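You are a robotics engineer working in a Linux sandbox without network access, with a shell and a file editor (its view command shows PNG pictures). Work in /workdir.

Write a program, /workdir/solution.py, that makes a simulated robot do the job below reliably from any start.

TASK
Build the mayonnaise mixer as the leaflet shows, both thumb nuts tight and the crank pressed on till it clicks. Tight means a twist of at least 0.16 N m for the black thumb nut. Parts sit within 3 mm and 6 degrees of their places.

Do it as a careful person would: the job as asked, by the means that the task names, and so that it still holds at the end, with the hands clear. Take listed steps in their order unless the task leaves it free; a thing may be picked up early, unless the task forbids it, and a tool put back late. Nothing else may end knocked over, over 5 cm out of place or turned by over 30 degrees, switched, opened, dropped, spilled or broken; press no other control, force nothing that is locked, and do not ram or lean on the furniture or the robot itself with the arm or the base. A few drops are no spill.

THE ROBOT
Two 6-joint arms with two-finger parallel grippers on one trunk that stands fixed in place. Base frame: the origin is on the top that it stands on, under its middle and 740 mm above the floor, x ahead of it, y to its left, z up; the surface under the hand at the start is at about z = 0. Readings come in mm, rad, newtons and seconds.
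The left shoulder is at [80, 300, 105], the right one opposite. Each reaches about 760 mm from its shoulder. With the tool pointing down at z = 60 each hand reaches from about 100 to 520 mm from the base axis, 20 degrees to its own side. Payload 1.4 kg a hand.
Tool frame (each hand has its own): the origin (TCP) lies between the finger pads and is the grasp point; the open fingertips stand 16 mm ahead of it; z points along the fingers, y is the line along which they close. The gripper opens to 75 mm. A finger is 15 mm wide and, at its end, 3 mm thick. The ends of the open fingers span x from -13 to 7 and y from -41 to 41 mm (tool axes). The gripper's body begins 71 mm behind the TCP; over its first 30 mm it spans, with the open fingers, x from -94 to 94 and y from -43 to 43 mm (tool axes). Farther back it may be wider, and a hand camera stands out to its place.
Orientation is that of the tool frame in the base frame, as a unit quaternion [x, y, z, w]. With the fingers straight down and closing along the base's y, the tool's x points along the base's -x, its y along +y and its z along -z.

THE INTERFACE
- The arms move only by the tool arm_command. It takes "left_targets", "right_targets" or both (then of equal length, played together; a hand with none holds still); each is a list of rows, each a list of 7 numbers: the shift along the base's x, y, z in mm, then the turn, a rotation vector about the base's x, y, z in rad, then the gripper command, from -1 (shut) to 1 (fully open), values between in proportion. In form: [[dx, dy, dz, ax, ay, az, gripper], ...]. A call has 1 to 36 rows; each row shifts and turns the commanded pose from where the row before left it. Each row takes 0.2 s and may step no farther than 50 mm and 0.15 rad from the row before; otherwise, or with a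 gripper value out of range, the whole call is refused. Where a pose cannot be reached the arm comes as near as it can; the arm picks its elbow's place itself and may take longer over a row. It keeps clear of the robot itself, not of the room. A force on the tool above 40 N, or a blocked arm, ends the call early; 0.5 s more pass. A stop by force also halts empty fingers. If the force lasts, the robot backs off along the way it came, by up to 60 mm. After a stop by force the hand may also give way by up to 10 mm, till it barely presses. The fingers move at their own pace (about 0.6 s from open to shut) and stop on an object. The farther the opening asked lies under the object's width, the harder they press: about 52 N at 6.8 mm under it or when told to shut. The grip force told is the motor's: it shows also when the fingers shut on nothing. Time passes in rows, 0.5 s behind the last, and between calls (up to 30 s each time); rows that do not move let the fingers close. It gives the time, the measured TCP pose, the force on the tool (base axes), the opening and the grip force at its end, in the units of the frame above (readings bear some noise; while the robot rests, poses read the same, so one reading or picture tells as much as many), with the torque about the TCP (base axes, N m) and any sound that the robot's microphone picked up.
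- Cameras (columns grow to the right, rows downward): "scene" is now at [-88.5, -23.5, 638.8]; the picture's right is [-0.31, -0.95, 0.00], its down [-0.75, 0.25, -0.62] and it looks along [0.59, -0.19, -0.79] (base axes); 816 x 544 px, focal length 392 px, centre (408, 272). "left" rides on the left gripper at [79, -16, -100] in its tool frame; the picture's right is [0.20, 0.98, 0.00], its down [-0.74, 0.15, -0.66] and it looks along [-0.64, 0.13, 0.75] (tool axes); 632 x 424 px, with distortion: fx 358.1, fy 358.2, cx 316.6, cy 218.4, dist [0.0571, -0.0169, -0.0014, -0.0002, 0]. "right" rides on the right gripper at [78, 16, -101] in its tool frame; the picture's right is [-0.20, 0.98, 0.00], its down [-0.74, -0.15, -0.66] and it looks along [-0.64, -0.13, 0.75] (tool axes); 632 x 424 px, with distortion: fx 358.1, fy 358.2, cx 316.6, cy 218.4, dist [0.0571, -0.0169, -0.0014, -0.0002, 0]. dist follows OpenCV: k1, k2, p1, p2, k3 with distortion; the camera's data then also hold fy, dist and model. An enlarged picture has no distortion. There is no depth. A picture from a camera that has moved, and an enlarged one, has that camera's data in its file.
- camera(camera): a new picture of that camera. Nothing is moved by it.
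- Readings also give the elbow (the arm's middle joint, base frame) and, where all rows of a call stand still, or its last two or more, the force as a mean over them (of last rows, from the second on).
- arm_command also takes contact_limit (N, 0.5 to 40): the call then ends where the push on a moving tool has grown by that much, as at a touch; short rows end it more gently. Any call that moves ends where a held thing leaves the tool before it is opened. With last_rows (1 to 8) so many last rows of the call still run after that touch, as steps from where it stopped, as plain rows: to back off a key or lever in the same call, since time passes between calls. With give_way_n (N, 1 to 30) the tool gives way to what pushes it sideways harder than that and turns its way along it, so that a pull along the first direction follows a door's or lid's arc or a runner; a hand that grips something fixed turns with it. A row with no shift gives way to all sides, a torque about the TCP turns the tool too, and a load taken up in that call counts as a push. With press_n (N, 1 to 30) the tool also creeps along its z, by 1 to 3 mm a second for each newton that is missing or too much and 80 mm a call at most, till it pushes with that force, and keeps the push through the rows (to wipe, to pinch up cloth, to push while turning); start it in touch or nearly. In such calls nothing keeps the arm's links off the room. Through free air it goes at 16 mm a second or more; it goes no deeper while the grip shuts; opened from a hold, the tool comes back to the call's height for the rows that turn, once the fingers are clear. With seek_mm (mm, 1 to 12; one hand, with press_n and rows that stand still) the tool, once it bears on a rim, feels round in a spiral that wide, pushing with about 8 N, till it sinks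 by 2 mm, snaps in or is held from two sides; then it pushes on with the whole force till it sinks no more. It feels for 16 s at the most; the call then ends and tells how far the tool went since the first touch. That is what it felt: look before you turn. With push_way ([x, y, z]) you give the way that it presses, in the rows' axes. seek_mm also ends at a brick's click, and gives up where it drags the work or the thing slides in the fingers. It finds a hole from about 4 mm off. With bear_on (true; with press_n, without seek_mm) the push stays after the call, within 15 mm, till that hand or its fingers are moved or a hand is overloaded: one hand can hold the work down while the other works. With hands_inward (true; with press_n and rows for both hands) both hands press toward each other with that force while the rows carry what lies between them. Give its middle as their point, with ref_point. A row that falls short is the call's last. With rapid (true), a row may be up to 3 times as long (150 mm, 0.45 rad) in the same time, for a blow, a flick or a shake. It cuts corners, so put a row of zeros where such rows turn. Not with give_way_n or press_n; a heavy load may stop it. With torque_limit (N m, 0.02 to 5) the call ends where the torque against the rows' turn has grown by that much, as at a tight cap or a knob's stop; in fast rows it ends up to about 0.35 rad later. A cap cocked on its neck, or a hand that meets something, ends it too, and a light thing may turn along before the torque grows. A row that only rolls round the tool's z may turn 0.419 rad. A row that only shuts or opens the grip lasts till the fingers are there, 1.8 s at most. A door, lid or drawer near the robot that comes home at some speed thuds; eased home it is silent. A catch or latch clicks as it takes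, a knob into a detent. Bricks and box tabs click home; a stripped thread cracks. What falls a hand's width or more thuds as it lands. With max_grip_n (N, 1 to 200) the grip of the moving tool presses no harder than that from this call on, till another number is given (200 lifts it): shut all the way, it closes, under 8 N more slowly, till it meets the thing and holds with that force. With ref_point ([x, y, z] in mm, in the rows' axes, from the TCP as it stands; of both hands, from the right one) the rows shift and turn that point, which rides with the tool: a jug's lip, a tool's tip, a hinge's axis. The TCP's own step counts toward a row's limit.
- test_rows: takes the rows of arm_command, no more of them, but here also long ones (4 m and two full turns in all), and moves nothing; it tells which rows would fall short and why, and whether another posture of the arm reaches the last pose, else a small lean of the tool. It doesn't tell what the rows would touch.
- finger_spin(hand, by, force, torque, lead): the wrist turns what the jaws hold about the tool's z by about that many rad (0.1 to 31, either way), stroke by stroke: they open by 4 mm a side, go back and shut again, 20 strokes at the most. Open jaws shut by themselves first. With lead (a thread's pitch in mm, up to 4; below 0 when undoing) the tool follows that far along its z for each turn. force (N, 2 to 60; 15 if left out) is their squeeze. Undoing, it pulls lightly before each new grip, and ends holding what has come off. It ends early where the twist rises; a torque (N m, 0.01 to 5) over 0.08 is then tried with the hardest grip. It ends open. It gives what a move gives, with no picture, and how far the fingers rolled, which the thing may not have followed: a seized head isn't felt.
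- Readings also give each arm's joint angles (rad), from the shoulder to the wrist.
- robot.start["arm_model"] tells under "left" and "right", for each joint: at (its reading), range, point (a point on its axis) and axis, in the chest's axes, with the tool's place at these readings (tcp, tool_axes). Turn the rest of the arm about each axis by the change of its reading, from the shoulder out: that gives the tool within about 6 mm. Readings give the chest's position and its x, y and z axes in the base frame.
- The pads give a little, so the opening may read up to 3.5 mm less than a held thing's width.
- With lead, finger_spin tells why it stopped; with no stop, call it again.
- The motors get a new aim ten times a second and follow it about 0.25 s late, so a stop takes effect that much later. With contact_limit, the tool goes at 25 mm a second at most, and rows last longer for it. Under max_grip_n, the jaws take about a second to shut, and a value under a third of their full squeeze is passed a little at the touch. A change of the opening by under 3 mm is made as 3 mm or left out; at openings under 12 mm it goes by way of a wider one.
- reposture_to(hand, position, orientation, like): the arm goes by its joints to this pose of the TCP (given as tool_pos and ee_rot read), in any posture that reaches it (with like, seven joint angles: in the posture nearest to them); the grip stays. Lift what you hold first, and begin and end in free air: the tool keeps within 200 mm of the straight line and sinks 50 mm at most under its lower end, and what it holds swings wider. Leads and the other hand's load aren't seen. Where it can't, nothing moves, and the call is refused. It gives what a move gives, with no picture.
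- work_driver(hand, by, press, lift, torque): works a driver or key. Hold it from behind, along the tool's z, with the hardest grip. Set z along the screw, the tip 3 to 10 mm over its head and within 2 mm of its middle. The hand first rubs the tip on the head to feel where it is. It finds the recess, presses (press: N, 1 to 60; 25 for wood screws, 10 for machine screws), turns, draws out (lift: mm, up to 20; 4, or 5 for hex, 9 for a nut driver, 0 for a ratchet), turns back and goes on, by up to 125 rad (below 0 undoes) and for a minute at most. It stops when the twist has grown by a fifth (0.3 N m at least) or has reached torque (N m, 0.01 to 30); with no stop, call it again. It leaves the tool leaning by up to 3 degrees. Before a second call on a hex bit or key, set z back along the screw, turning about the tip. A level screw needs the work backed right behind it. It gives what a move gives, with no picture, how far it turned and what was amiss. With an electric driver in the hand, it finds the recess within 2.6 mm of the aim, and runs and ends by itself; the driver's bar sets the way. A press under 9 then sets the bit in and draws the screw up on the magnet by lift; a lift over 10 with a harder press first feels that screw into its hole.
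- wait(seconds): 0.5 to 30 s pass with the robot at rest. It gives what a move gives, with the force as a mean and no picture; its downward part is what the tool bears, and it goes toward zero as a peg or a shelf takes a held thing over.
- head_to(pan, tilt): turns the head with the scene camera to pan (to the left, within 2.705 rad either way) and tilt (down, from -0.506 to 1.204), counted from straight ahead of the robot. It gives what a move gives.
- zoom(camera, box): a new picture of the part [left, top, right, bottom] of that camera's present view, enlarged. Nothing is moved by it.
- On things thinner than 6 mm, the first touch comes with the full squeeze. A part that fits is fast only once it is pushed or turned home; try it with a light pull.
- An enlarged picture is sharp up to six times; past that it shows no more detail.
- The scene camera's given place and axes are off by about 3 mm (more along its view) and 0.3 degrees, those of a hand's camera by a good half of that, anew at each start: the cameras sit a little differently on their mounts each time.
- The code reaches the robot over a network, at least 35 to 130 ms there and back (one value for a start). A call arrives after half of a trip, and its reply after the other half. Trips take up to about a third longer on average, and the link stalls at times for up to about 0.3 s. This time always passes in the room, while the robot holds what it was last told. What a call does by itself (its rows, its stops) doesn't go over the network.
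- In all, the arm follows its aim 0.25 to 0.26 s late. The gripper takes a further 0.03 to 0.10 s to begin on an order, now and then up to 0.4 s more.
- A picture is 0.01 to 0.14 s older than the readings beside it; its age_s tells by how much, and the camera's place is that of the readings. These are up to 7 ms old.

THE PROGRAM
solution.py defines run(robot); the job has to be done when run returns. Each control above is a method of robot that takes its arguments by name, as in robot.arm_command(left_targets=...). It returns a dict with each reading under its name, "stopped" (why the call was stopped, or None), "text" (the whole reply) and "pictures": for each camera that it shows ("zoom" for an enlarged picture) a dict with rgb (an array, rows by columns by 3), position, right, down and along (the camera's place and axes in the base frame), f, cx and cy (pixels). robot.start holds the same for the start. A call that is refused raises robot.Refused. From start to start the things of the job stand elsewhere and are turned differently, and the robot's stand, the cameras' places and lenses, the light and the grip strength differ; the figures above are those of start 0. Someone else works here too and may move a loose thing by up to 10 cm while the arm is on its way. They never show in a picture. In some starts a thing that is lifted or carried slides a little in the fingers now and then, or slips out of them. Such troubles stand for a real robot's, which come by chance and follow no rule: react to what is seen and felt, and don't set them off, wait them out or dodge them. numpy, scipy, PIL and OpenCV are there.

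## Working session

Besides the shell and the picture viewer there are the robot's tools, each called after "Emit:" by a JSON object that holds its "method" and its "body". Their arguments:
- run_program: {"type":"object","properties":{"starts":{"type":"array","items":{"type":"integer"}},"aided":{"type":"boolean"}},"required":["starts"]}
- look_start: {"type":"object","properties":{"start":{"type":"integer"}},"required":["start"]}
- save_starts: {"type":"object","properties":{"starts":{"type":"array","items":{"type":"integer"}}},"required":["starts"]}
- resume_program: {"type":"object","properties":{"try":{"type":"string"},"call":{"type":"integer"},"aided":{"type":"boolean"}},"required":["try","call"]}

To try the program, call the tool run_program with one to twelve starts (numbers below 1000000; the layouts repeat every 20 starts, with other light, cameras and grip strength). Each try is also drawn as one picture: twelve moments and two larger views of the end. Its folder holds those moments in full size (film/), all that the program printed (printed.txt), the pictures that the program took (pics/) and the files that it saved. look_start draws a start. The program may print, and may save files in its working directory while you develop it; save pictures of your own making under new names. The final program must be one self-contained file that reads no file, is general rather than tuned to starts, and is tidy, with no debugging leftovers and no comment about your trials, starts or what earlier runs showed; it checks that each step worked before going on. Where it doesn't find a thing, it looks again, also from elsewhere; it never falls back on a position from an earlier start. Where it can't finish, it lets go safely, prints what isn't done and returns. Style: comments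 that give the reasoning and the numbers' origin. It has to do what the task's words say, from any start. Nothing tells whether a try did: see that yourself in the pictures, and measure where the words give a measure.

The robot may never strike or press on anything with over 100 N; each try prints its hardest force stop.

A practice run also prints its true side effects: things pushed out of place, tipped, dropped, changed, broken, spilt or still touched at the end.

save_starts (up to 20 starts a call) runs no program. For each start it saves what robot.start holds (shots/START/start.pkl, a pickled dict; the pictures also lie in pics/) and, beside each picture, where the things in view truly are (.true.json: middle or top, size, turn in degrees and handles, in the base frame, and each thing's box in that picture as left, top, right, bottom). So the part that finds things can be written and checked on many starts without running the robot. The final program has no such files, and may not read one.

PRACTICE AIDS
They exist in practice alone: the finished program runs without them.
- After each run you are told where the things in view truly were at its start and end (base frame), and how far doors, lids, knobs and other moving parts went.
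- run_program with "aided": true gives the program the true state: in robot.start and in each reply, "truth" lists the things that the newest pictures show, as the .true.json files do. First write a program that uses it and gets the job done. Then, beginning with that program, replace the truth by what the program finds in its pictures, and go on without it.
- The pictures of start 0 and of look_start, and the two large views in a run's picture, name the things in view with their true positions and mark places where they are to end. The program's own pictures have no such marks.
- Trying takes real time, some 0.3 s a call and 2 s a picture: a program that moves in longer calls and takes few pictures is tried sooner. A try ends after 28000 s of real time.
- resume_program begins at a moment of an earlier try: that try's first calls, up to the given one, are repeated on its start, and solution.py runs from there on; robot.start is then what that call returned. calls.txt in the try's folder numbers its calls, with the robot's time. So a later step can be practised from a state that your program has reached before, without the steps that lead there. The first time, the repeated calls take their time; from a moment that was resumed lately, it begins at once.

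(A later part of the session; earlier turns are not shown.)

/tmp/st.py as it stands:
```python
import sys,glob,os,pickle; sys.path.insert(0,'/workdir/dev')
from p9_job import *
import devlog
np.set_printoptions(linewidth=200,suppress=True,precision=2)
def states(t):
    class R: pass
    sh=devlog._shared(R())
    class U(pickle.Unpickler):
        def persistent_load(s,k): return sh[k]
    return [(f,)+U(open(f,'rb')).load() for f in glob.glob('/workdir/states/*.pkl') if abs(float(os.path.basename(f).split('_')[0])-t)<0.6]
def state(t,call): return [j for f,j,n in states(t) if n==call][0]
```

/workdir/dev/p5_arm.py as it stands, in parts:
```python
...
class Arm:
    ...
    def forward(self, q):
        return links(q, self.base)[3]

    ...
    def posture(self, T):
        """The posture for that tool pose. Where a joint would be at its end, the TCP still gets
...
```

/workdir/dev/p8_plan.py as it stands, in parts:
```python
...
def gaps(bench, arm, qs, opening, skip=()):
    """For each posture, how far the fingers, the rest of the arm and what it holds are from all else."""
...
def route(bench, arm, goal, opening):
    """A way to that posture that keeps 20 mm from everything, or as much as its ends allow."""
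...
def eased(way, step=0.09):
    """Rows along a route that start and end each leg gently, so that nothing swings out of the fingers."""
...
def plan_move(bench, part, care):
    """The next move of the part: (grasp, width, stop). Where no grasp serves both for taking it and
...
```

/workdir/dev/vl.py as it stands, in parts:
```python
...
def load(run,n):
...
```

Emit:
{"method": "run_program", "body": {"starts": [120,121,122,123,128,130,132,133,134,135,136,137], "aided": true}}

```text
start 120: the program ran to its end; ended at 1687 s after 997 calls; force stops 0; side effects: none; picture: runs/030_start120/film.png
truly, at the start (base frame, mm): mixer jar middle [424.0, -22.0, 65.0], turned 27.0 degrees; mixer bridge middle [499.0, -245.0, 26.0], turned -90.0 degrees; wire beater middle [290.0, 40.0, 76.0], turned -90.0 degrees; small gear middle [285.0, -541.0, 19.0], turned -51.0 degrees; wire beater middle [368.0, 41.0, 29.0], turned -43.0 degrees; small gear middle [180.0, -378.0, 7.0], turned -60.0 degrees; large gear middle [396.0, -432.0, 41.0], turned 38.0 degrees; gear strap middle [425.0, -245.0, 23.0], turned -90.0 degrees; oil funnel middle [384.0, -549.0, 49.0], turned 66.0 degrees; drip pin middle [500.0, -480.0, 50.0], turned -90.0 degrees; black thumb nut middle [277.0, -605.0, 13.0], turned 117.0 degrees; black thumb nut middle [447.0, -517.0, 20.0], turned -174.0 degrees; mixer crank middle [517.0, -407.0, 23.0], turned 12.0 degrees; red napkin middle [481.0, 226.0, 18.0], its own corners [[499.0, 219.0, 8.0], [533.0, 145.0, 10.0], [459.0, 111.0, 1.0], [379.0, 328.0, 1.0]], 33% lying open; blue peg tin middle [270.0, 290.0, 15.0], turned -90.0 degrees; clothes peg middle [260.0, 195.0, 6.0], turned -90.0 degrees
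truly, at the end (base frame, mm): mixer jar middle [305.0, -234.0, 79.0], turned 8.0 degrees; mixer bridge middle [295.0, -255.0, 154.0], turned -90.0 degrees; wire beater middle [306.0, -216.0, 104.0], turned -135.0 degrees; small gear middle [305.0, -254.0, 159.0], turned 13.0 degrees; wire beater middle [305.0, -254.0, 104.0], turned -119.0 degrees; small gear middle [306.0, -217.0, 159.0], turned 43.0 degrees; large gear middle [306.0, -303.0, 180.0], turned 33.0 degrees; gear strap middle [306.0, -255.0, 171.0], turned -90.0 degrees; oil funnel middle [268.0, -235.0, 178.0], turned 127.0 degrees; drip pin middle [266.0, -235.0, 203.0], turned -60.0 degrees; black thumb nut middle [305.0, -350.0, 182.0], turned -34.0 degrees; black thumb nut middle [305.0, -160.0, 182.0], turned 78.0 degrees; mixer crank middle [305.0, -321.0, 215.0], turned -91.0 degrees; red napkin middle [481.0, 226.0, 18.0], its own corners [[499.0, 219.0, 8.0], [533.0, 145.0, 10.0], [459.0, 111.0, 1.0], [379.0, 328.0, 1.0]], 33% lying open; blue peg tin middle [270.0, 290.0, 15.0], turned -90.0 degrees; clothes peg middle [260.0, 195.0, 6.0], turned -90.0 degrees
right beater: the right beater is 5.3 mm and 2 degrees off its place
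LEFT [] cpu 164

start 121: the program ran to its end; ended at 1617 s after 958 calls; force stops 0; side effects: none; picture: runs/030_start121/film.png
truly, at the start (base frame, mm): mixer jar middle [530.0, 31.0, 65.0], turned 97.0 degrees; mixer bridge middle [499.0, -245.0, 26.0], turned -90.0 degrees; wire beater middle [369.0, 5.0, 76.0], turned 94.0 degrees; small gear middle [270.0, -415.0, 19.0], turned -90.0 degrees; wire beater middle [412.0, -95.0, 76.0], turned 10.0 degrees; small gear middle [208.0, -450.0, 13.0], turned 110.0 degrees; large gear middle [350.0, -440.0, 41.0], turned -90.0 degrees; gear strap middle [425.0, -245.0, 23.0], turned -90.0 degrees; oil funnel middle [446.0, -522.0, 49.0], turned 116.0 degrees; drip pin middle [500.0, -480.0, 50.0], turned -90.0 degrees; black thumb nut middle [264.0, -528.0, 20.0], turned -54.0 degrees; black thumb nut middle [330.0, -520.0, 20.0], turned -103.0 degrees; mixer crank middle [435.0, -423.0, 23.0], turned 157.0 degrees; red napkin middle [481.0, 226.0, 18.0], its own corners [[499.0, 219.0, 8.0], [533.0, 145.0, 10.0], [459.0, 111.0, 1.0], [379.0, 328.0, 1.0]], 33% lying open; blue peg tin middle [270.0, 290.0, 15.0], turned -90.0 degrees; clothes peg middle [260.0, 195.0, 6.0], turned -90.0 degrees
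truly, at the end (base frame, mm): mixer jar middle [305.0, -236.0, 79.0], turned 80.0 degrees; mixer bridge middle [294.0, -255.0, 154.0], turned -90.0 degrees; wire beater middle [305.0, -254.0, 104.0], turned 61.0 degrees; small gear middle [305.0, -217.0, 159.0], turned -60.0 degrees; wire beater middle [305.0, -216.0, 104.0], turned 14.0 degrees; small gear middle [306.0, -254.0, 159.0], turned -144.0 degrees; large gear middle [305.0, -304.0, 180.0], turned -63.0 degrees; gear strap middle [305.0, -255.0, 171.0], turned -90.0 degrees; oil funnel middle [267.0, -235.0, 178.0], turned 161.0 degrees; drip pin middle [267.0, -235.0, 203.0], turned -59.0 degrees; black thumb nut middle [305.0, -350.0, 182.0], turned 137.0 degrees; black thumb nut middle [305.0, -160.0, 182.0], turned 128.0 degrees; mixer crank middle [305.0, -322.0, 215.0], turned -90.0 degrees; red napkin middle [481.0, 226.0, 18.0], its own corners [[499.0, 219.0, 8.0], [533.0, 145.0, 10.0], [459.0, 111.0, 1.0], [379.0, 328.0, 1.0]], 33% lying open; blue peg tin middle [270.0, 290.0, 15.0], turned -90.0 degrees; clothes peg middle [260.0, 195.0, 6.0], turned -90.0 degrees
crank: something is in the hand's way
LEFT [] cpu 153

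start 122: the program ran to its end; ended at 1645 s after 947 calls; force stops 0; side effects: none; picture: runs/030_start122/film.png
truly, at the start (base frame, mm): mixer jar middle [469.0, 35.0, 65.0], turned -115.0 degrees; mixer bridge middle [499.0, -245.0, 26.0], turned -90.0 degrees; wire beater middle [340.0, 35.0, 76.0], turned -121.0 degrees; small gear middle [325.0, -603.0, 15.0], turned 173.0 degrees; wire beater middle [290.0, -40.0, 76.0], turned -90.0 degrees; small gear middle [198.0, -398.0, 7.0], turned 87.0 degrees; large gear middle [356.0, -462.0, 41.0], turned 8.0 degrees; gear strap middle [425.0, -245.0, 23.0], turned -90.0 degrees; oil funnel middle [446.0, -539.0, 49.0], turned 19.0 degrees; drip pin middle [500.0, -480.0, 50.0], turned -90.0 degrees; black thumb nut middle [277.0, -500.0, 20.0], turned -96.0 degrees; black thumb nut middle [423.0, -398.0, 20.0], turned 106.0 degrees; mixer crank middle [488.0, -416.0, 23.0], turned 53.0 degrees; red napkin middle [481.0, 226.0, 18.0], its own corners [[499.0, 219.0, 8.0], [533.0, 145.0, 10.0], [459.0, 111.0, 1.0], [379.0, 328.0, 1.0]], 33% lying open; blue peg tin middle [270.0, 290.0, 15.0], turned -90.0 degrees; clothes peg middle [260.0, 195.0, 6.0], turned -90.0 degrees
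truly, at the end (base frame, mm): mixer jar middle [276.0, -255.0, 79.0], turned -117.0 degrees; mixer bridge middle [271.0, -278.0, 154.0], turned -75.0 degrees; wire beater middle [272.0, -237.0, 104.0], turned -148.0 degrees; small gear middle [282.0, -274.0, 159.0], turned -101.0 degrees; wire beater middle [282.0, -274.0, 104.0], turned -106.0 degrees; small gear middle [271.0, -237.0, 159.0], turned -172.0 degrees; large gear middle [294.0, -321.0, 180.0], turned 57.0 degrees; gear strap middle [282.0, -274.0, 171.0], turned -75.0 degrees; oil funnel middle [240.0, -265.0, 178.0], turned 94.0 degrees; drip pin middle [240.0, -265.0, 203.0], turned -60.0 degrees; black thumb nut middle [306.0, -367.0, 182.0], turned 112.0 degrees; black thumb nut middle [256.0, -183.0, 182.0], turned -59.0 degrees; mixer crank middle [300.0, -338.0, 215.0], turned -71.0 degrees; red napkin middle [481.0, 226.0, 18.0], its own corners [[499.0, 219.0, 8.0], [533.0, 145.0, 10.0], [459.0, 111.0, 1.0], [379.0, 328.0, 1.0]], 33% lying open; blue peg tin middle [270.0, 290.0, 15.0], turned -90.0 degrees; clothes peg middle [260.0, 195.0, 6.0], turned -90.0 degrees
crank: something is in the hand's way
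funnel: the stand isn't where it was
LEFT [] cpu 176

start 123: the program ran to its end; ended at 1450 s after 879 calls; force stops 0; side effects: none; picture: runs/030_start123/film.png
truly, at the start (base frame, mm): mixer jar middle [424.0, 21.0, 65.0], turned -70.0 degrees; mixer bridge middle [499.0, -245.0, 26.0], turned -90.0 degrees; wire beater middle [290.0, 40.0, 76.0], turned -90.0 degrees; small gear middle [193.0, -406.0, 7.0], turned -84.0 degrees; wire beater middle [485.0, -96.0, 76.0], turned 31.0 degrees; small gear middle [271.0, -445.0, 19.0], turned 40.0 degrees; large gear middle [497.0, -410.0, 41.0], turned 131.0 degrees; gear strap middle [425.0, -245.0, 23.0], turned -90.0 degrees; oil funnel middle [435.0, -518.0, 49.0], turned 32.0 degrees; drip pin middle [500.0, -480.0, 50.0], turned -90.0 degrees; black thumb nut middle [207.0, -458.0, 8.0], turned -129.0 degrees; black thumb nut middle [410.0, -451.0, 20.0], turned 111.0 degrees; mixer crank middle [339.0, -489.0, 23.0], turned -76.0 degrees; red napkin middle [481.0, 226.0, 18.0], its own corners [[499.0, 219.0, 8.0], [533.0, 145.0, 10.0], [459.0, 111.0, 1.0], [379.0, 328.0, 1.0]], 33% lying open; blue peg tin middle [270.0, 290.0, 15.0], turned -90.0 degrees; clothes peg middle [260.0, 195.0, 6.0], turned -90.0 degrees
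truly, at the end (base frame, mm): mixer jar middle [305.0, -235.0, 79.0], turned -108.0 degrees; mixer bridge middle [294.0, -255.0, 154.0], turned -90.0 degrees; wire beater middle [305.0, -255.0, 104.0], turned -135.0 degrees; small gear middle [305.0, -255.0, 159.0], turned 14.0 degrees; wire beater middle [306.0, -216.0, 104.0], turned 29.0 degrees; small gear middle [306.0, -216.0, 159.0], turned 99.0 degrees; large gear middle [305.0, -303.0, 180.0], turned 159.0 degrees; gear strap middle [305.0, -255.0, 171.0], turned -90.0 degrees; oil funnel middle [268.0, -235.0, 178.0], turned 76.0 degrees; drip pin middle [266.0, -235.0, 203.0], turned -61.0 degrees; black thumb nut middle [305.0, -350.0, 182.0], turned 36.0 degrees; black thumb nut middle [305.0, -160.0, 182.0], turned -59.0 degrees; mixer crank middle [307.0, -321.0, 215.0], turned -84.0 degrees; red napkin middle [481.0, 226.0, 18.0], its own corners [[499.0, 219.0, 8.0], [533.0, 145.0, 10.0], [459.0, 111.0, 1.0], [379.0, 328.0, 1.0]], 33% lying open; blue peg tin middle [270.0, 290.0, 15.0], turned -90.0 degrees; clothes peg middle [260.0, 195.0, 6.0], turned -90.0 degrees
LEFT [] cpu 126

start 128: the program ran to its end; ended at 1700 s after 1000 calls; force stops 0; side effects: none; picture: runs/030_start128/film.png
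truly, at the start (base frame, mm): mixer jar middle [414.0, 45.0, 65.0], turned -177.0 degrees; mixer bridge middle [499.0, -245.0, 26.0], turned -90.0 degrees; wire beater middle [290.0, 40.0, 76.0], turned -90.0 degrees; small gear middle [219.0, -410.0, 16.0], turned 101.0 degrees; wire beater middle [322.0, -29.0, 76.0], turned 30.0 degrees; small gear middle [305.0, -483.0, 19.0], turned -7.0 degrees; large gear middle [378.0, -450.0, 41.0], turned -45.0 degrees; gear strap middle [425.0, -245.0, 23.0], turned -90.0 degrees; oil funnel middle [445.0, -540.0, 49.0], turned 110.0 degrees; drip pin middle [500.0, -480.0, 50.0], turned -90.0 degrees; black thumb nut middle [283.0, -589.0, 20.0], turned 31.0 degrees; black thumb nut middle [377.0, -536.0, 20.0], turned 154.0 degrees; mixer crank middle [494.0, -399.0, 23.0], turned -133.0 degrees; red napkin middle [481.0, 226.0, 18.0], its own corners [[499.0, 219.0, 8.0], [533.0, 145.0, 10.0], [459.0, 111.0, 1.0], [379.0, 328.0, 1.0]], 33% lying open; blue peg tin middle [270.0, 290.0, 15.0], turned -90.0 degrees; clothes peg middle [260.0, 195.0, 6.0], turned -90.0 degrees
truly, at the end (base frame, mm): mixer jar middle [306.0, -234.0, 79.0], turned 179.0 degrees; mixer bridge middle [294.0, -255.0, 154.0], turned -90.0 degrees; wire beater middle [305.0, -216.0, 104.0], turned -134.0 degrees; small gear middle [305.0, -253.0, 159.0], turned -98.0 degrees; wire beater middle [305.0, -253.0, 104.0], turned -3.0 degrees; small gear middle [304.0, -216.0, 159.0], turned 41.0 degrees; large gear middle [305.0, -302.0, 180.0], turned -33.0 degrees; gear strap middle [306.0, -255.0, 171.0], turned -90.0 degrees; oil funnel middle [267.0, -235.0, 178.0], turned 150.0 degrees; drip pin middle [267.0, -234.0, 203.0], turned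 -61.0 degrees; black thumb nut middle [305.0, -160.0, 182.0], turned -77.0 degrees; black thumb nut middle [305.0, -350.0, 182.0], turned -31.0 degrees; mixer crank middle [305.0, -321.0, 215.0], turned -90.0 degrees; red napkin middle [481.0, 226.0, 18.0], its own corners [[499.0, 219.0, 8.0], [533.0, 145.0, 10.0], [459.0, 111.0, 1.0], [379.0, 328.0, 1.0]], 33% lying open; blue peg tin middle [270.0, 290.0, 15.0], turned -90.0 degrees; clothes peg middle [260.0, 195.0, 6.0], turned -90.0 degrees
crank: the crank can't be brought to lie as it should
LEFT [] cpu 182

start 130: the program ran to its end; ended at 1517 s after 907 calls; force stops 0; side effects: none; picture: runs/030_start130/film.png
truly, at the start (base frame, mm): mixer jar middle [463.0, 20.0, 65.0], turned 169.0 degrees; mixer bridge middle [499.0, -245.0, 26.0], turned -90.0 degrees; wire beater middle [290.0, 40.0, 76.0], turned -90.0 degrees; small gear middle [185.0, -385.0, 7.0], turned 114.0 degrees; wire beater middle [350.0, -54.0, 76.0], turned 84.0 degrees; small gear middle [204.0, -464.0, 7.0], turned -48.0 degrees; large gear middle [350.0, -440.0, 41.0], turned -90.0 degrees; gear strap middle [425.0, -245.0, 23.0], turned -90.0 degrees; oil funnel middle [468.0, -400.0, 49.0], turned -136.0 degrees; drip pin middle [500.0, -480.0, 50.0], turned -90.0 degrees; black thumb nut middle [270.0, -555.0, 20.0], turned -90.0 degrees; black thumb nut middle [529.0, -554.0, 20.0], turned -36.0 degrees; mixer crank middle [430.0, -539.0, 23.0], turned -106.0 degrees; red napkin middle [481.0, 226.0, 18.0], its own corners [[499.0, 219.0, 8.0], [533.0, 145.0, 10.0], [459.0, 111.0, 1.0], [379.0, 328.0, 1.0]], 33% lying open; blue peg tin middle [270.0, 290.0, 15.0], turned -90.0 degrees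; clothes peg middle [260.0, 195.0, 6.0], turned -90.0 degrees
truly, at the end (base frame, mm): mixer jar middle [306.0, -235.0, 79.0], turned 168.0 degrees; mixer bridge middle [295.0, -255.0, 154.0], turned -90.0 degrees; wire beater middle [305.0, -254.0, 104.0], turned -135.0 degrees; small gear middle [305.0, -216.0, 159.0], turned -160.0 degrees; wire beater middle [305.0, -216.0, 104.0], turned 61.0 degrees; small gear middle [305.0, -254.0, 159.0], turned 27.0 degrees; large gear middle [305.0, -303.0, 180.0], turned -58.0 degrees; gear strap middle [305.0, -254.0, 171.0], turned -90.0 degrees; oil funnel middle [268.0, -235.0, 178.0], turned -137.0 degrees; drip pin middle [266.0, -236.0, 203.0], turned -59.0 degrees; black thumb nut middle [305.0, -350.0, 182.0], turned 104.0 degrees; black thumb nut middle [305.0, -160.0, 182.0], turned 157.0 degrees; mixer crank middle [305.0, -321.0, 215.0], turned -90.0 degrees; red napkin middle [481.0, 226.0, 18.0], its own corners [[499.0, 219.0, 8.0], [533.0, 145.0, 10.0], [459.0, 111.0, 1.0], [379.0, 328.0, 1.0]], 33% lying open; blue peg tin middle [270.0, 290.0, 15.0], turned -90.0 degrees; clothes peg middle [260.0, 195.0, 6.0], turned -90.0 degrees
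jar: something is in the hand's way
left thumb nut: something is in the hand's way
LEFT [] cpu 123

start 132: the program ran to its end; ended at 1523 s after 923 calls; force stops 0; side effects: none; picture: runs/030_start132/film.png
truly, at the start (base frame, mm): mixer jar middle [488.0, 15.0, 65.0], turned -89.0 degrees; mixer bridge middle [499.0, -231.0, 26.0], turned -93.0 degrees; wire beater middle [360.0, -76.0, 76.0], turned 98.0 degrees; small gear middle [270.0, -415.0, 19.0], turned -90.0 degrees; wire beater middle [293.0, -5.0, 76.0], turned 71.0 degrees; small gear middle [281.0, -517.0, 19.0], turned -155.0 degrees; large gear middle [366.0, -485.0, 41.0], turned -162.0 degrees; gear strap middle [425.0, -245.0, 23.0], turned -90.0 degrees; oil funnel middle [500.0, -555.0, 49.0], turned -90.0 degrees; drip pin middle [500.0, -480.0, 50.0], turned -90.0 degrees; black thumb nut middle [216.0, -404.0, 13.0], turned 99.0 degrees; black thumb nut middle [362.0, -405.0, 20.0], turned -79.0 degrees; mixer crank middle [424.0, -391.0, 23.0], turned -161.0 degrees; red napkin middle [481.0, 226.0, 18.0], its own corners [[499.0, 219.0, 8.0], [533.0, 145.0, 10.0], [459.0, 111.0, 1.0], [379.0, 328.0, 1.0]], 33% lying open; blue peg tin middle [270.0, 290.0, 15.0], turned -90.0 degrees; clothes peg middle [260.0, 195.0, 6.0], turned -90.0 degrees
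truly, at the end (base frame, mm): mixer jar middle [306.0, -234.0, 79.0], turned -84.0 degrees; mixer bridge middle [295.0, -254.0, 154.0], turned -90.0 degrees; wire beater middle [306.0, -215.0, 104.0], turned 75.0 degrees; small gear middle [306.0, -215.0, 159.0], turned -17.0 degrees; wire beater middle [306.0, -253.0, 104.0], turned 31.0 degrees; small gear middle [306.0, -253.0, 159.0], turned -89.0 degrees; large gear middle [305.0, -303.0, 180.0], turned -135.0 degrees; gear strap middle [306.0, -255.0, 171.0], turned -90.0 degrees; oil funnel middle [268.0, -235.0, 178.0], turned -45.0 degrees; drip pin middle [266.0, -235.0, 203.0], turned -59.0 degrees; black thumb nut middle [305.0, -160.0, 182.0], turned 86.0 degrees; black thumb nut middle [305.0, -350.0, 182.0], turned 38.0 degrees; mixer crank middle [305.0, -321.0, 215.0], turned -90.0 degrees; red napkin middle [481.0, 226.0, 18.0], its own corners [[499.0, 219.0, 8.0], [533.0, 145.0, 10.0], [459.0, 111.0, 1.0], [379.0, 328.0, 1.0]], 33% lying open; blue peg tin middle [270.0, 290.0, 15.0], turned -90.0 degrees; clothes peg middle [260.0, 195.0, 6.0], turned -90.0 degrees
jar: something is in the hand's way
jar: the right arm was stopped: stopped in row 6 (right hand): the held thing left the tool; the commanded pose is now the measure
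LEFT [] cpu 142

start 133: the program ran to its end; ended at 1572 s after 945 calls; force stops 0; side effects: none; picture: runs/030_start133/film.png
truly, at the start (base frame, mm): mixer jar middle [455.0, 0.0, 65.0], turned -90.0 degrees; mixer bridge middle [499.0, -245.0, 26.0], turned -90.0 degrees; wire beater middle [345.0, 54.0, 76.0], turned 28.0 degrees; small gear middle [174.0, -436.0, 7.0], turned 37.0 degrees; wire beater middle [354.0, -20.0, 76.0], turned 153.0 degrees; small gear middle [257.0, -464.0, 19.0], turned 4.0 degrees; large gear middle [348.0, -499.0, 41.0], turned 89.0 degrees; gear strap middle [425.0, -245.0, 23.0], turned -90.0 degrees; oil funnel middle [470.0, -543.0, 49.0], turned 53.0 degrees; drip pin middle [500.0, -480.0, 50.0], turned -90.0 degrees; black thumb nut middle [270.0, -555.0, 20.0], turned -90.0 degrees; black thumb nut middle [475.0, -386.0, 20.0], turned -27.0 degrees; mixer crank middle [438.0, -450.0, 23.0], turned -109.0 degrees; red napkin middle [481.0, 226.0, 18.0], its own corners [[499.0, 219.0, 8.0], [533.0, 145.0, 10.0], [459.0, 111.0, 1.0], [379.0, 328.0, 1.0]], 33% lying open; blue peg tin middle [270.0, 290.0, 15.0], turned -90.0 degrees; clothes peg middle [260.0, 195.0, 6.0], turned -90.0 degrees
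truly, at the end (base frame, mm): mixer jar middle [306.0, -235.0, 79.0], turned -123.0 degrees; mixer bridge middle [294.0, -255.0, 154.0], turned -90.0 degrees; wire beater middle [305.0, -216.0, 104.0], turned -2.0 degrees; small gear middle [305.0, -216.0, 159.0], turned 128.0 degrees; wire beater middle [304.0, -254.0, 104.0], turned 120.0 degrees; small gear middle [304.0, -254.0, 159.0], turned 56.0 degrees; large gear middle [305.0, -303.0, 180.0], turned 119.0 degrees; gear strap middle [306.0, -255.0, 171.0], turned -90.0 degrees; oil funnel middle [267.0, -235.0, 178.0], turned 99.0 degrees; drip pin middle [265.0, -235.0, 203.0], turned -61.0 degrees; black thumb nut middle [305.0, -350.0, 182.0], turned 101.0 degrees; black thumb nut middle [305.0, -160.0, 182.0], turned 157.0 degrees; mixer crank middle [304.0, -321.0, 215.0], turned -91.0 degrees; red napkin middle [481.0, 226.0, 18.0], its own corners [[499.0, 219.0, 8.0], [533.0, 145.0, 10.0], [459.0, 111.0, 1.0], [379.0, 328.0, 1.0]], 33% lying open; blue peg tin middle [270.0, 290.0, 15.0], turned -90.0 degrees; clothes peg middle [260.0, 195.0, 6.0], turned -90.0 degrees
LEFT [] cpu 135

start 134: the program ran to its end; ended at 1560 s after 930 calls; force stops 0; side effects: none; picture: runs/030_start134/film.png
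truly, at the start (base frame, mm): mixer jar middle [440.0, 23.0, 65.0], turned 127.0 degrees; mixer bridge middle [499.0, -245.0, 26.0], turned -90.0 degrees; wire beater middle [323.0, 21.0, 76.0], turned 163.0 degrees; small gear middle [200.0, -450.0, 7.0], turned -160.0 degrees; wire beater middle [290.0, -40.0, 76.0], turned -90.0 degrees; small gear middle [279.0, -539.0, 19.0], turned -14.0 degrees; large gear middle [350.0, -440.0, 41.0], turned -90.0 degrees; gear strap middle [425.0, -245.0, 23.0], turned -90.0 degrees; oil funnel middle [406.0, -556.0, 49.0], turned -9.0 degrees; drip pin middle [500.0, -480.0, 50.0], turned -90.0 degrees; black thumb nut middle [258.0, -604.0, 12.0], turned -120.0 degrees; black thumb nut middle [328.0, -501.0, 20.0], turned 89.0 degrees; mixer crank middle [444.0, -408.0, 23.0], turned -113.0 degrees; red napkin middle [481.0, 226.0, 18.0], its own corners [[499.0, 219.0, 8.0], [533.0, 145.0, 10.0], [459.0, 111.0, 1.0], [379.0, 328.0, 1.0]], 33% lying open; blue peg tin middle [270.0, 290.0, 15.0], turned -90.0 degrees; clothes peg middle [260.0, 195.0, 6.0], turned -90.0 degrees
truly, at the end (base frame, mm): mixer jar middle [307.0, -235.0, 79.0], turned 89.0 degrees; mixer bridge middle [295.0, -255.0, 154.0], turned -90.0 degrees; wire beater middle [306.0, -254.0, 104.0], turned 121.0 degrees; small gear middle [305.0, -216.0, 159.0], turned -73.0 degrees; wire beater middle [305.0, -216.0, 104.0], turned -133.0 degrees; small gear middle [306.0, -255.0, 159.0], turned 56.0 degrees; large gear middle [305.0, -303.0, 180.0], turned -62.0 degrees; gear strap middle [306.0, -254.0, 171.0], turned -90.0 degrees; oil funnel middle [268.0, -235.0, 178.0], turned 36.0 degrees; drip pin middle [269.0, -235.0, 203.0], turned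 -60.0 degrees; black thumb nut middle [305.0, -350.0, 182.0], turned 103.0 degrees; black thumb nut middle [305.0, -160.0, 182.0], turned -32.0 degrees; mixer crank middle [305.0, -321.0, 215.0], turned -90.0 degrees; red napkin middle [481.0, 226.0, 18.0], its own corners [[499.0, 219.0, 8.0], [533.0, 145.0, 10.0], [459.0, 111.0, 1.0], [379.0, 328.0, 1.0]], 33% lying open; blue peg tin middle [270.0, 290.0, 15.0], turned -90.0 degrees; clothes peg middle [260.0, 195.0, 6.0], turned -90.0 degrees
LEFT [] cpu 144

start 135: the program ran to its end; ended at 1656 s after 979 calls; force stops 0; side effects: none; picture: runs/030_start135/film.png
truly, at the start (base frame, mm): mixer jar middle [415.0, -4.0, 65.0], turned -67.0 degrees; mixer bridge middle [499.0, -245.0, 26.0], turned -90.0 degrees; wire beater middle [290.0, 40.0, 76.0], turned -90.0 degrees; small gear middle [211.0, -424.0, 14.0], turned 71.0 degrees; wire beater middle [290.0, -40.0, 76.0], turned -90.0 degrees; small gear middle [264.0, -541.0, 19.0], turned -113.0 degrees; large gear middle [393.0, -435.0, 41.0], turned 79.0 degrees; gear strap middle [425.0, -245.0, 23.0], turned -90.0 degrees; oil funnel middle [513.0, -557.0, 49.0], turned -36.0 degrees; drip pin middle [500.0, -480.0, 50.0], turned -90.0 degrees; black thumb nut middle [272.0, -604.0, 12.0], turned -122.0 degrees; black thumb nut middle [337.0, -522.0, 20.0], turned 124.0 degrees; mixer crank middle [404.0, -514.0, 23.0], turned -20.0 degrees; red napkin middle [481.0, 226.0, 18.0], its own corners [[499.0, 219.0, 8.0], [533.0, 145.0, 10.0], [459.0, 111.0, 1.0], [379.0, 328.0, 1.0]], 33% lying open; blue peg tin middle [270.0, 290.0, 15.0], turned -90.0 degrees; clothes peg middle [260.0, 195.0, 6.0], turned -90.0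 degrees
truly, at the end (base frame, mm): mixer jar middle [306.0, -234.0, 79.0], turned -79.0 degrees; mixer bridge middle [294.0, -255.0, 154.0], turned -90.0 degrees; wire beater middle [304.0, -216.0, 104.0], turned -133.0 degrees; small gear middle [304.0, -255.0, 159.0], turned 173.0 degrees; wire beater middle [304.0, -255.0, 104.0], turned -135.0 degrees; small gear middle [304.0, -216.0, 159.0], turned -45.0 degrees; large gear middle [304.0, -303.0, 180.0], turned 79.0 degrees; gear strap middle [305.0, -254.0, 171.0], turned -90.0 degrees; oil funnel middle [267.0, -236.0, 178.0], turned 7.0 degrees; drip pin middle [267.0, -235.0, 203.0], turned -59.0 degrees; black thumb nut middle [305.0, -350.0, 182.0], turned 111.0 degrees; black thumb nut middle [305.0, -160.0, 182.0], turned 5.0 degrees; mixer crank middle [304.0, -322.0, 215.0], turned -90.0 degrees; red napkin middle [481.0, 226.0, 18.0], its own corners [[499.0, 219.0, 8.0], [533.0, 145.0, 10.0], [459.0, 111.0, 1.0], [379.0, 328.0, 1.0]], 33% lying open; blue peg tin middle [270.0, 290.0, 15.0], turned -90.0 degrees; clothes peg middle [260.0, 195.0, 6.0], turned -90.0 degrees
right beater: the right beater is 4.2 mm and 2 degrees off its place
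LEFT [] cpu 142

start 136: the program ran to its end; ended at 1508 s after 882 calls; force stops 0; side effects: none; picture: runs/030_start136/film.png
truly, at the start (base frame, mm): mixer jar middle [412.0, 11.0, 65.0], turned 147.0 degrees; mixer bridge middle [499.0, -245.0, 26.0], turned -90.0 degrees; wire beater middle [290.0, 40.0, 76.0], turned -90.0 degrees; small gear middle [179.0, -409.0, 7.0], turned 122.0 degrees; wire beater middle [290.0, -40.0, 76.0], turned -90.0 degrees; small gear middle [250.0, -450.0, 19.0], turned -47.0 degrees; large gear middle [346.0, -469.0, 41.0], turned -94.0 degrees; gear strap middle [425.0, -245.0, 23.0], turned -90.0 degrees; oil funnel middle [455.0, -543.0, 49.0], turned 169.0 degrees; drip pin middle [500.0, -480.0, 50.0], turned -90.0 degrees; black thumb nut middle [256.0, -606.0, 11.0], turned 80.0 degrees; black thumb nut middle [352.0, -534.0, 20.0], turned 152.0 degrees; mixer crank middle [503.0, -406.0, 23.0], turned 52.0 degrees; red napkin middle [481.0, 226.0, 18.0], its own corners [[499.0, 219.0, 8.0], [533.0, 145.0, 10.0], [459.0, 111.0, 1.0], [379.0, 328.0, 1.0]], 33% lying open; blue peg tin middle [270.0, 290.0, 15.0], turned -90.0 degrees; yellow t-shirt middle [341.0, -732.0, 32.0], its own corners (two of the hem, then the upper outer ends) [[345.0, -811.0, 1.0], [337.0, -739.0, 1.0], [439.0, -683.0, 1.0], [264.0, -787.0, 1.0]], the middle of its top edge [363.0, -648.0, 5.0], 21% lying open
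truly, at the end (base frame, mm): mixer jar middle [306.0, -235.0, 79.0], turned 150.0 degrees; mixer bridge middle [295.0, -255.0, 154.0], turned -90.0 degrees; wire beater middle [305.0, -216.0, 104.0], turned -135.0 degrees; small gear middle [306.0, -216.0, 159.0], turned -145.0 degrees; wire beater middle [306.0, -255.0, 104.0], turned -118.0 degrees; small gear middle [306.0, -254.0, 159.0], turned 13.0 degrees; large gear middle [305.0, -303.0, 180.0], turned -71.0 degrees; gear strap middle [306.0, -256.0, 171.0], turned -90.0 degrees; oil funnel middle [268.0, -235.0, 178.0], turned -148.0 degrees; drip pin middle [266.0, -236.0, 203.0], turned -62.0 degrees; black thumb nut middle [305.0, -350.0, 182.0], turned -58.0 degrees; black thumb nut middle [305.0, -160.0, 182.0], turned 27.0 degrees; mixer crank middle [305.0, -322.0, 215.0], turned -91.0 degrees; red napkin middle [481.0, 226.0, 18.0], its own corners [[499.0, 219.0, 8.0], [533.0, 145.0, 10.0], [459.0, 111.0, 1.0], [379.0, 328.0, 1.0]], 33% lying open; blue peg tin middle [270.0, 290.0, 15.0], turned -90.0 degrees; clothes peg middle [260.0, 195.0, 6.0], turned -90.0 degrees
LEFT [] cpu 125

start 137: the program ran to its end; ended at 1602 s after 919 calls; force stops 0; side effects: none; picture: runs/030_start137/film.png
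truly, at the start (base frame, mm): mixer jar middle [403.0, -42.0, 65.0], turned -48.0 degrees; mixer bridge middle [499.0, -245.0, 26.0], turned -90.0 degrees; wire beater middle [290.0, 40.0, 76.0], turned -90.0 degrees; small gear middle [247.0, -429.0, 19.0], turned 52.0 degrees; wire beater middle [290.0, -40.0, 76.0], turned -90.0 degrees; small gear middle [258.0, -518.0, 19.0], turned -160.0 degrees; large gear middle [409.0, -430.0, 41.0], turned 167.0 degrees; gear strap middle [425.0, -245.0, 23.0], turned -90.0 degrees; oil funnel middle [500.0, -555.0, 49.0], turned -90.0 degrees; drip pin middle [500.0, -480.0, 50.0], turned -90.0 degrees; black thumb nut middle [191.0, -422.0, 8.0], turned 72.0 degrees; black thumb nut middle [334.0, -524.0, 20.0], turned 109.0 degrees; mixer crank middle [413.0, -513.0, 23.0], turned 86.0 degrees; red napkin middle [481.0, 226.0, 18.0], its own corners [[499.0, 219.0, 8.0], [533.0, 145.0, 10.0], [459.0, 111.0, 1.0], [379.0, 328.0, 1.0]], 33% lying open; blue peg tin middle [270.0, 290.0, 15.0], turned -90.0 degrees; clothes peg middle [260.0, 195.0, 6.0], turned -90.0 degrees
truly, at the end (base frame, mm): mixer jar middle [304.0, -236.0, 79.0], turned -18.0 degrees; mixer bridge middle [294.0, -254.0, 154.0], turned -90.0 degrees; wire beater middle [305.0, -215.0, 104.0], turned -137.0 degrees; small gear middle [304.0, -214.0, 159.0], turned 96.0 degrees; wire beater middle [305.0, -253.0, 104.0], turned -119.0 degrees; small gear middle [305.0, -252.0, 159.0], turned -103.0 degrees; large gear middle [304.0, -302.0, 180.0], turned 159.0 degrees; gear strap middle [305.0, -255.0, 171.0], turned -90.0 degrees; oil funnel middle [267.0, -234.0, 178.0], turned -44.0 degrees; drip pin middle [265.0, -235.0, 203.0],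 turned -44.0 degrees; black thumb nut middle [305.0, -350.0, 182.0], turned -49.0 degrees; black thumb nut middle [305.0, -160.0, 182.0], turned -17.0 degrees; mixer crank middle [304.0, -321.0, 215.0], turned -91.0 degrees; red napkin middle [481.0, 226.0, 18.0], its own corners [[499.0, 219.0, 8.0], [533.0, 145.0, 10.0], [459.0, 111.0, 1.0], [379.0, 328.0, 1.0]], 33% lying open; blue peg tin middle [270.0, 290.0, 15.0], turned -90.0 degrees; clothes peg middle [260.0, 195.0, 6.0], turned -90.0 degrees
LEFT [] cpu 160
```

```bash
cd /workdir; cat > /tmp/tr.py <<'E'
"""tr.py RUN name [from to]: changes of a thing's true pose"""
import sys,pickle,numpy as np
t=pickle.load(open(f'/workdir/runs/{sys.argv[1]}/truth.pkl','rb')); lo,hi=(map(int,sys.argv[3:5]) if sys.argv[3:] else (0,9999)); last=None
for n in sorted(t):
    if lo<=n<=hi:
        now=sorted((tuple(x['centre']),x['yaw'],x['tilt']) for x in t[n] if sys.argv[2] in x['name'])
        if now and now!=last: print(n,*[f"{[int(v) for v in c]} {y:.0f} t{k}" for c,y,k in now]); last=now
E
python /tmp/tr.py 030_start122 strap 450; grep -n "^==\|^[a-z ]*: " runs/030_start122/log.txt | tail -14; grep -n -B22 "crank: something" runs/030_start122/log.txt | cut -c1-170
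```

```text
622:== right thumb nut carried  call 573  t 972  real 1934
701:== crank  call 690  t 1259  real 2454
760:== crank again  call 721  t 1312  real 2546
778:crank: something is in the hand's way
779:== crank  call 730  t 1328  real 2565
818:== crank again  call 777  t 1398  real 2670
841:== crank carried  call 792  t 1421  real 2699
869:== funnel  call 817  t 1450  real 2754
897:funnel: the stand isn't where it was
898:== funnel  call 833  t 1482  real 2807
942:== funnel carried  call 877  t 1544  real 2889
969:== drip pin  call 903  t 1574  real 2941
992:== drip pin carried  call 918  t 1601  real 2970
1021:== end  call 945  t 1634  real 3022
756-   SHORT [-0.002  0.031  0.024 -0.028  0.004  0.075] ["right joints allow a turn about the tool's z of: [1.222, -2.793]"]
757-   SHORT [ 0.01  -0.028 -0.032  0.039  0.043  0.079] ["right joints allow a turn about the tool's z of: [1.222, -2.793]"]
758-    look 99 sure 0.97 hand [-0.9 -2.2 -0.8] offset [-0.3 -0.7  1.6  1.  -0.6 -2.4] {'crank': 1.17, 'stand': -1.0}
759-      part [-3.1  0.7 -0.2] [ 0.4 -1.   0.4] at [442.1 -14.6  24. ]
760-== crank again  call 721  t 1312  real 2546
761-   grasp [43.  8. 33.] [-0.18  0.7  -0.69] q [ 0.4   0.82  1.13  1.03  0.78 -1.  ]
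762-   SHORT [-0.005  0.007  0.05  -0.066 -0.011  0.072] ["right joints allow a turn about the tool's z of: [3.316, -0.873]"]
763-    look 100 sure 0.90 hand [-3.  -1.7  1.4] offset [-0.4 -1.3  2.4  1.3 -0.8 -3.3] {'crank': 1.09, 'stand': -1.0}
764-      part [-0.4  1.9  0.1] [1.4 4.6 1.1] at [442.  -12.3  22.1]
765-      bring [ 7.4  5.3 -4.4] [ 1.9  4.2 -0.5]
766-   SHORT [-0.006 -0.006  0.042 -0.047 -0.016  0.078] ["right joints allow a turn about the tool's z of: [0.175, -0.873]"]
767-      bring [ 2.8  1.7 -8.3] [ 0.8 -0.7 -0.8]
768-   SHORT [-0.006 -0.064  0.069 -0.081 -0.015  0.086] ["right joints allow a turn about the tool's z of: [0.524, -0.873]"]
769-      bring [1.5 0.6 4.3] [ 0.6 -0.9 -0.7]
770-   SHORT [-0.006 -0.077  0.082 -0.092 -0.013  0.086] ["right joints allow a turn about the tool's z of: [0.524, -0.873]"]
771-      bring [ 1.2 -0.1  3.6] [ 0.3 -0.8 -0.7]
772-   SHORT [-0.006 -0.078  0.088 -0.095 -0.01   0.086] ["right joints allow a turn about the tool's z of: [0.698, -0.873]"]
773-      trim [ 0.3 -0.9 -0.7] [-0.2 -0.  -0.7]
774-      bring [ -5.3  15.5 -15.8] [-0.2 -0.  -0.7]
775-   SHORT [ 0.005 -0.065  0.066 -0.076  0.029  0.094] ["right joints allow a turn about the tool's z of: [3.142, -0.873]"]
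776-      bring [0.4 1.8 0.6] [ 0.6  1.  -1. ]
777-   SHORT [ 0.005  0.005  0.031 -0.067 -0.015  0.094] ["right joints allow a turn about the tool's z of: [0.698, -0.873]"]
778:crank: something is in the hand's wayTraceback (most recent call last):
  File "/tmp/tr.py", line 3, in <module>
    t=pickle.load(open(f'/workdir/runs/{sys.argv[1]}/truth.pkl','rb')); lo,hi=(map(int,sys.argv[3:5]) if sys.argv[3:] else (0,9999)); last=None
                                                                        ^^^^^
ValueError: not enough values to unpack (expected 2, got 1)
```

```bash
cd /workdir; python /tmp/tr.py 030_start122 strap 450 2000; sed -n 869,925p runs/030_start122/log.txt | grep -v SHORT | cut -c1-170; sed -n 817,835p runs/030_start122/calls.txt | tr '\n' ';'
```

```text
450 [305, -254, 171] -90 t0
484 [306, -254, 171] -90 t0
818 [282, -274, 171] -75 t0
== funnel  call 817  t 1450  real 2754
   grasp [-5.  3. 76.] [ 0.43 -0.25 -0.87] q [-0.57  0.36  1.59  0.67  1.55 -0.04]
      tries [0.52, 1.15]
    look 114 sure 1.15 hand [ 0.2  4.7 -2.2] offset [-0.2 -0.2  0.4  1.8 -1.6 -2.2] {'funnel': 1.14, 'stand': -1.0}
      part [-0.1 -0.2 -0. ] [-0.1 -0.1  0. ] at [ 445.4 -539.8   48.3]
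      bring [-1.4 -2.6  3.2] [-1.3 -0.3 -0.1]
      bring [ 0.3 -0.3  3.9] [-0.3 -0.4  0.1]
      bring [ 0.7 -0.2 -1.8] [ 0.3  0.1 -0.2]
      trim [ 0.7 -0.2 -1.8] [ 0.3  0.1 -0.2]
      bring [ 10.6  -6.  -21.7] [ 0.3  0.1 -0.2]
      bring [0.1 1.3 0.3] [ 0.2 -0.2 -0. ]
      trim [0.1 1.3 0.3] [ 0.2 -0.2 -0. ]
    look 115 sure 1.16 hand [-0.1 -0.9  0.7] offset [-0.3 -0.2  0.3  1.8 -1.5 -2.2] {'funnel': 1.13, 'stand': -1.0}
      part [-0.  0.  0.] [ 0.  -0.1  0. ] at [ 445.3 -539.8   48.4]
      bring [ 0.1  2.1 -0.4] [ 0.3 -0.2  0.1]
      trim [ 0.1  2.1 -0.4] [ 0.3 -0.2  0.1]
      bring [  9.6  -3.4 -19.4] [ 0.3 -0.2  0.1]
      bring [-1.   0.5 -0.6] [-0.1  0.2  0.2]
      trim [-1.   0.5 -0.6] [-0.1  0.2  0.2]
   opening 46.1 48 59.9
    look 116 sure 1.23 hand [-1.3 -2.4 -1.9] offset [-0.6 -0.   0.5  1.6 -1.3 -2.2] {'funnel': 1.07, 'stand': -1.0}
      part [-0.9 -1.4 -1.7] [ 0.9 -0.5 -0.4] at [ 442.3 -538.8   65.1]
      tries [0.53, 0.56, 0.54, 0.57, 0.55]
      tries [0.46, 0.54, 0.64]
      tries [0.33, 0.32]
      watcher [ 0.9 -0.  -1. ]
    look 117 sure 0.57 hand [-0.6 -0.5  2. ] offset [ 0.2 -0.4  0.3  1.6 -0.3 -2.4] {'funnel': 1.07, 'bridge': 0.34, 'stand': 0.25}
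      part [ 1.  -1.2  1.8] [-0.6 -0.7  0.5] at [ 265.6 -237.4  218.8]
funnel: the stand isn't where it was
== funnel  call 833  t 1482  real 2807
      aim_here [-0.002  0.002  0.     0.    -0.004  0.   ] None
      tries [0.55, 0.56, 0.41, 0.47, 0.53]
    look 118 sure 0.56 hand [ 2.  -5.4  1.2] offset [-2.1 -0.2 -0.1  1.7 -1.9 -5. ] {'funnel': 1.02, 'stand': -1.0}
      part [ 1.8 -5.3  1.4] [ 0.  -0.   0.7] at [ 267.1 -242.4  219.9]
      tries [0.53, 0.79, 0.79, 0.79, 0.8]
    look 119 sure 0.80 hand [ 3.8 13.9 -2.9] offset [-0.5 -0.8  1.2  1.4 -1.8 -2.5] {'funnel': 1.09, 'stand': -1.0}
      part [ 3.9 15.5 -2.8] [ 1.1 -0.3 -0.6] at [ 447.5 -526.2   63.8]
      bring [ -2.1 -14.4   2.6] [-1.3 -0.2  0.4]
      bring [2.2 0.5 2.2] [-0.  -0.2  0.1]
      bring [ 2.3 -3.3  2. ] [-0.3 -0.6 -0.3]
      bring [-1.2  2.1 -1.9] [0.1 0.2 0. ]
      trim [-1.5 -0.8  0.1] [ 0.1  0.1 -0.4]
      trim [ 2.  -1.5  1. ] [-0.  -0.6 -0.1]
      trim [ 0.8 -0.3  0.2] [ 0.3 -0.3 -0.2]
    look 120 sure 1.19 hand [ 0.6 -0.8 -1.6] offset [-0.6 -0.2  0.7  1.6 -1.7 -2.2] {'funnel': 1.08, 'stand': -1.0}
      part [ 0.2 -0.5 -1.6] [ 0.2  0.3 -0.4] at [ 445.  -539.9   64.5]
      bring [  0.6   0.2 -12.1] [ 0.1 -0.5  0.2]
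      bring [0.1 0.7 0.4] [-0.1 -0.1  0. ]
      trim [0.1 0.7 0.4] [-0.1 -0.1  0. ]
      tries [0.24, 0.23, 0.84]
   grasp [-3.  5. 76.] [ 0.25 -0.43 -0.87] q [-0.5   0.4   1.52  0.76  1.84  0.48]
    look 122 sure 1.15 hand [0.8 0.2 0.4] offset [-0.5 -0.   0.4  1.8 -1.6 -2.3] {'funnel': 1.09, 'stand': -1.0}
      part [-0.  -0.1 -0. ] [ 0.1 -0.1  0. ] at [ 446.8 -539.6   48.3]
      bring [-2.2 -0.2  0.8] [ 0.1 -0.3 -0. ]
      trim [-2.2 -0.2  0.8] [ 0.1 -0.3 -0. ]
      bring [  3.6 -10.2 -19.1] [ 0.1 -0.3 -0. ]
      bring [-0.5 -0.2  0.4] [-0.1  0.2 -0.1]
817 1449.8 s wait;818 1453.9 s arm_command;819 1453.9 s camera;820 1455.6 s arm_command;821 1456.8 s arm_command;822 1458.8 s arm_command;823 1458.9 s camera;824 1460.8 s arm_command;825 1462.4 s arm_command;826 1464.3 s arm_command;827 1465.7 s arm_command;828 1465.8 s camera;829 1473.1 s arm_command;830 1473.1 s camera;831 1473.2 s zoom;832 1473.3 s zoom;833 1482.1 s wait;834 1482.9 s reposture_to;835 1483.0 s camera;
```

```bash
cd /workdir; cat > /tmp/t15.py <<'E'
from st import *
job=state(1450,817); arm=job.arm; part=job.parts[-2]
grasp,width,stop=plan_move(job,part,1)
way=route(job,arm,arm.posture(part.T@grasp@up(-BACK)),width+10); qs=eased(way)
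print(np.c_[arm.forward(qs)[:,:3,3],np.array(gaps(job,arm,qs,width+10))[:2].T].round())
C=pickle.load(open('/workdir/runs/030_start122/calls.pkl','rb'))
for c in C:
    if 1445<c['t']<1457: print(c['t'],c['n'],c['T'][:3,3],c['F'],(c['aim']-c['read']).round(3))
E
cd /tmp; python t15.py; cd /workdir;  for s in 121 130 132; do echo S $s; grep -B9 "something is in" runs/030_start$s/log.txt | cut -c1-130; done
```

```text
[[ 299. -317.  240.   -1.   45.]
 [ 312. -328.  241.   10.   45.]
 [ 330. -346.  240.   14.   45.]
 [ 349. -367.  238.   20.   45.]
 [ 365. -387.  236.   34.   45.]
 [ 375. -402.  234.   58.   45.]
 [ 379. -408.  233.   61.   45.]
 [ 382. -413.  228.   63.   45.]
 [ 392. -429.  214.   87.   41.]
 [ 403. -453.  193.   87.   30.]
 [ 413. -479.  170.   87.   43.]
 [ 419. -503.  148.   87.   42.]
 [ 421. -520.  132.   87.   45.]
 [ 421. -525.  126.   29.   45.]]
1445.2 1 [ 304.48 -306.18  220.98] [-0.8, -0.3, -0.2] [ 0.   -0.    0.01 -0.01  0.   -0.  ]
1447.4 8 [ 294.34 -313.39  239.32] [-1.8, 2.0, -2.3] [-0.01  0.01 -0.02  0.02 -0.02 -0.01]
1453.9 16 [ 422.21 -527.69  125.29] [-0.2, -0.8, 1.7] [-0.    0.02  0.03 -0.03  0.02  0.01]
1455.6 3 [ 420.75 -525.3   122.35] [2.8, -2.5, 0.9] [-0.   -0.04  0.02 -0.03  0.02 -0.02]
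1456.8 3 [ 420.38 -525.43  128.06] [0.0, 0.5, -2.3] [-0.   -0.03 -0.01  0.01  0.02 -0.01]
S 121
      bring [ 12.3   8.6 -15.7] [-0.1 -0.1  0.2]
      bring [-0.5 -1.4 -1.4] [-0.4  0.1  0. ]
      trim [-0.5 -1.4 -1.4] [-0.4  0.1  0. ]
   opening 16.4 17.8 55.9
    look 93 sure 0.95 hand [ 0.3 -0.8 -0.7] offset [-0.4 -0.3  0.5  1.2  0.1 -3.9] {'crank': 1.14, 'stand': -1.0}
      part [ 2.  -1.5 -0.7] [-0.5  1.6 -2.9] at [442.9 -15.9  38.8]
    look 94 sure 0.93 hand [1.9 1.6 2.3] offset [-0.2 -0.3 -0.2  1.2  0.1 -3.6] {'crank': 1.01, 'stand': -1.0}
      part [2.2 1.6 0.3] [-1.2 -0.8  0.6] at [446.9 -13.5  48. ]
      bring [-2.7 -2.   0.4] [ 2.5  1.6 -0.3]
crank: something is in the hand's way
S 130
   right thumb nut 1.02 [ 273. -554.   20.] 1 True
left 0.9339664059289803 [ 0.3  1.7 -2.   2.1 -0.3 -1. ]
right 1.0307711140246407 [ 0.2 -0.4  0.3 -0.2  0.1 -0.4]
offset [ 0.  -0.1 -0.  -0.3  0.  -0.6]
== jar  call 21  t 57  real 155
   grasp [ 22. -46. 103.] [ 0.35  0.19 -0.92] q [0.57 0.81 0.74 1.19 1.6  0.06]
    look 3 sure 1.05 hand [ 2.7 -3.3 -1. ] offset [-0.   0.4 -1.1  0.9  0.9 -1.4] {'jar': 1.29, 'stand': -1.0}
      part [-0.3  0.2 -0. ] [0.5 0.1 0.2] at [466.4  20.5  64.7]
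      bring [-1.4  3.8 -2.2] [ 1.5  0.2 -0.2]
jar: something is in the hand's way
--
      bring [  7.4  -1.2 -19.7] [-0.1 -0.1  0.1]
      bring [-1.7 -2.1 -1.2] [0.  0.1 0.1]
      bring [-0.3  1.6 -1.3] [0.2 0.2 0.1]
      trim [-0.3  1.6 -1.3] [0.2 0.2 0.1]
    look 63 sure 1.05 hand [ 0.4  1.4 -0.3] offset [ 0.3  0.3 -0.8  0.6 -0.  -0.5] {'left thumb nut': 0.97, 'stand': -1.0}
      part [0.2 0.3 0.1] [0.1 0.3 0. ] at [ 532.  -552.5   20. ]
      bring [-0.3  0.5 -0.8] [0.  0.6 0. ]
      trim [-0.3  0.5 -0.8] [0.  0.6 0. ]
      bring [  8.2   0.5 -21.1] [0.  0.6 0. ]
left thumb nut: something is in the hand's way
S 132
      tries [0.35, 1.01]
right 1.0069185926575277 [ 0.1  1.2 -0.4  2.  -1.2 -1.5]
offset [ 0.2  0.4  0.1  2.3 -1.2 -1.4]
== jar  call 21  t 59  real 157
   grasp [  9. -50. 103.] [ 0.38  0.11 -0.92] q [0.56 0.83 0.7  1.22 1.68 0.24]
      tries [0.51, 1.23]
    look 3 sure 1.23 hand [ 5.1 -8.7  0.4] offset [-0.3 -0.3  0.4  2.9 -0.4 -2.8] {'jar': 1.38, 'stand': -1.0}
      part [-0.4  0.5 -0.1] [0.2 0.2 0.1] at [487.9  12.4  65.1]
      bring [-12.2   2.5  -6.2] [ 0.3  2.7 -0.6]
jar: something is in the hand's way
```

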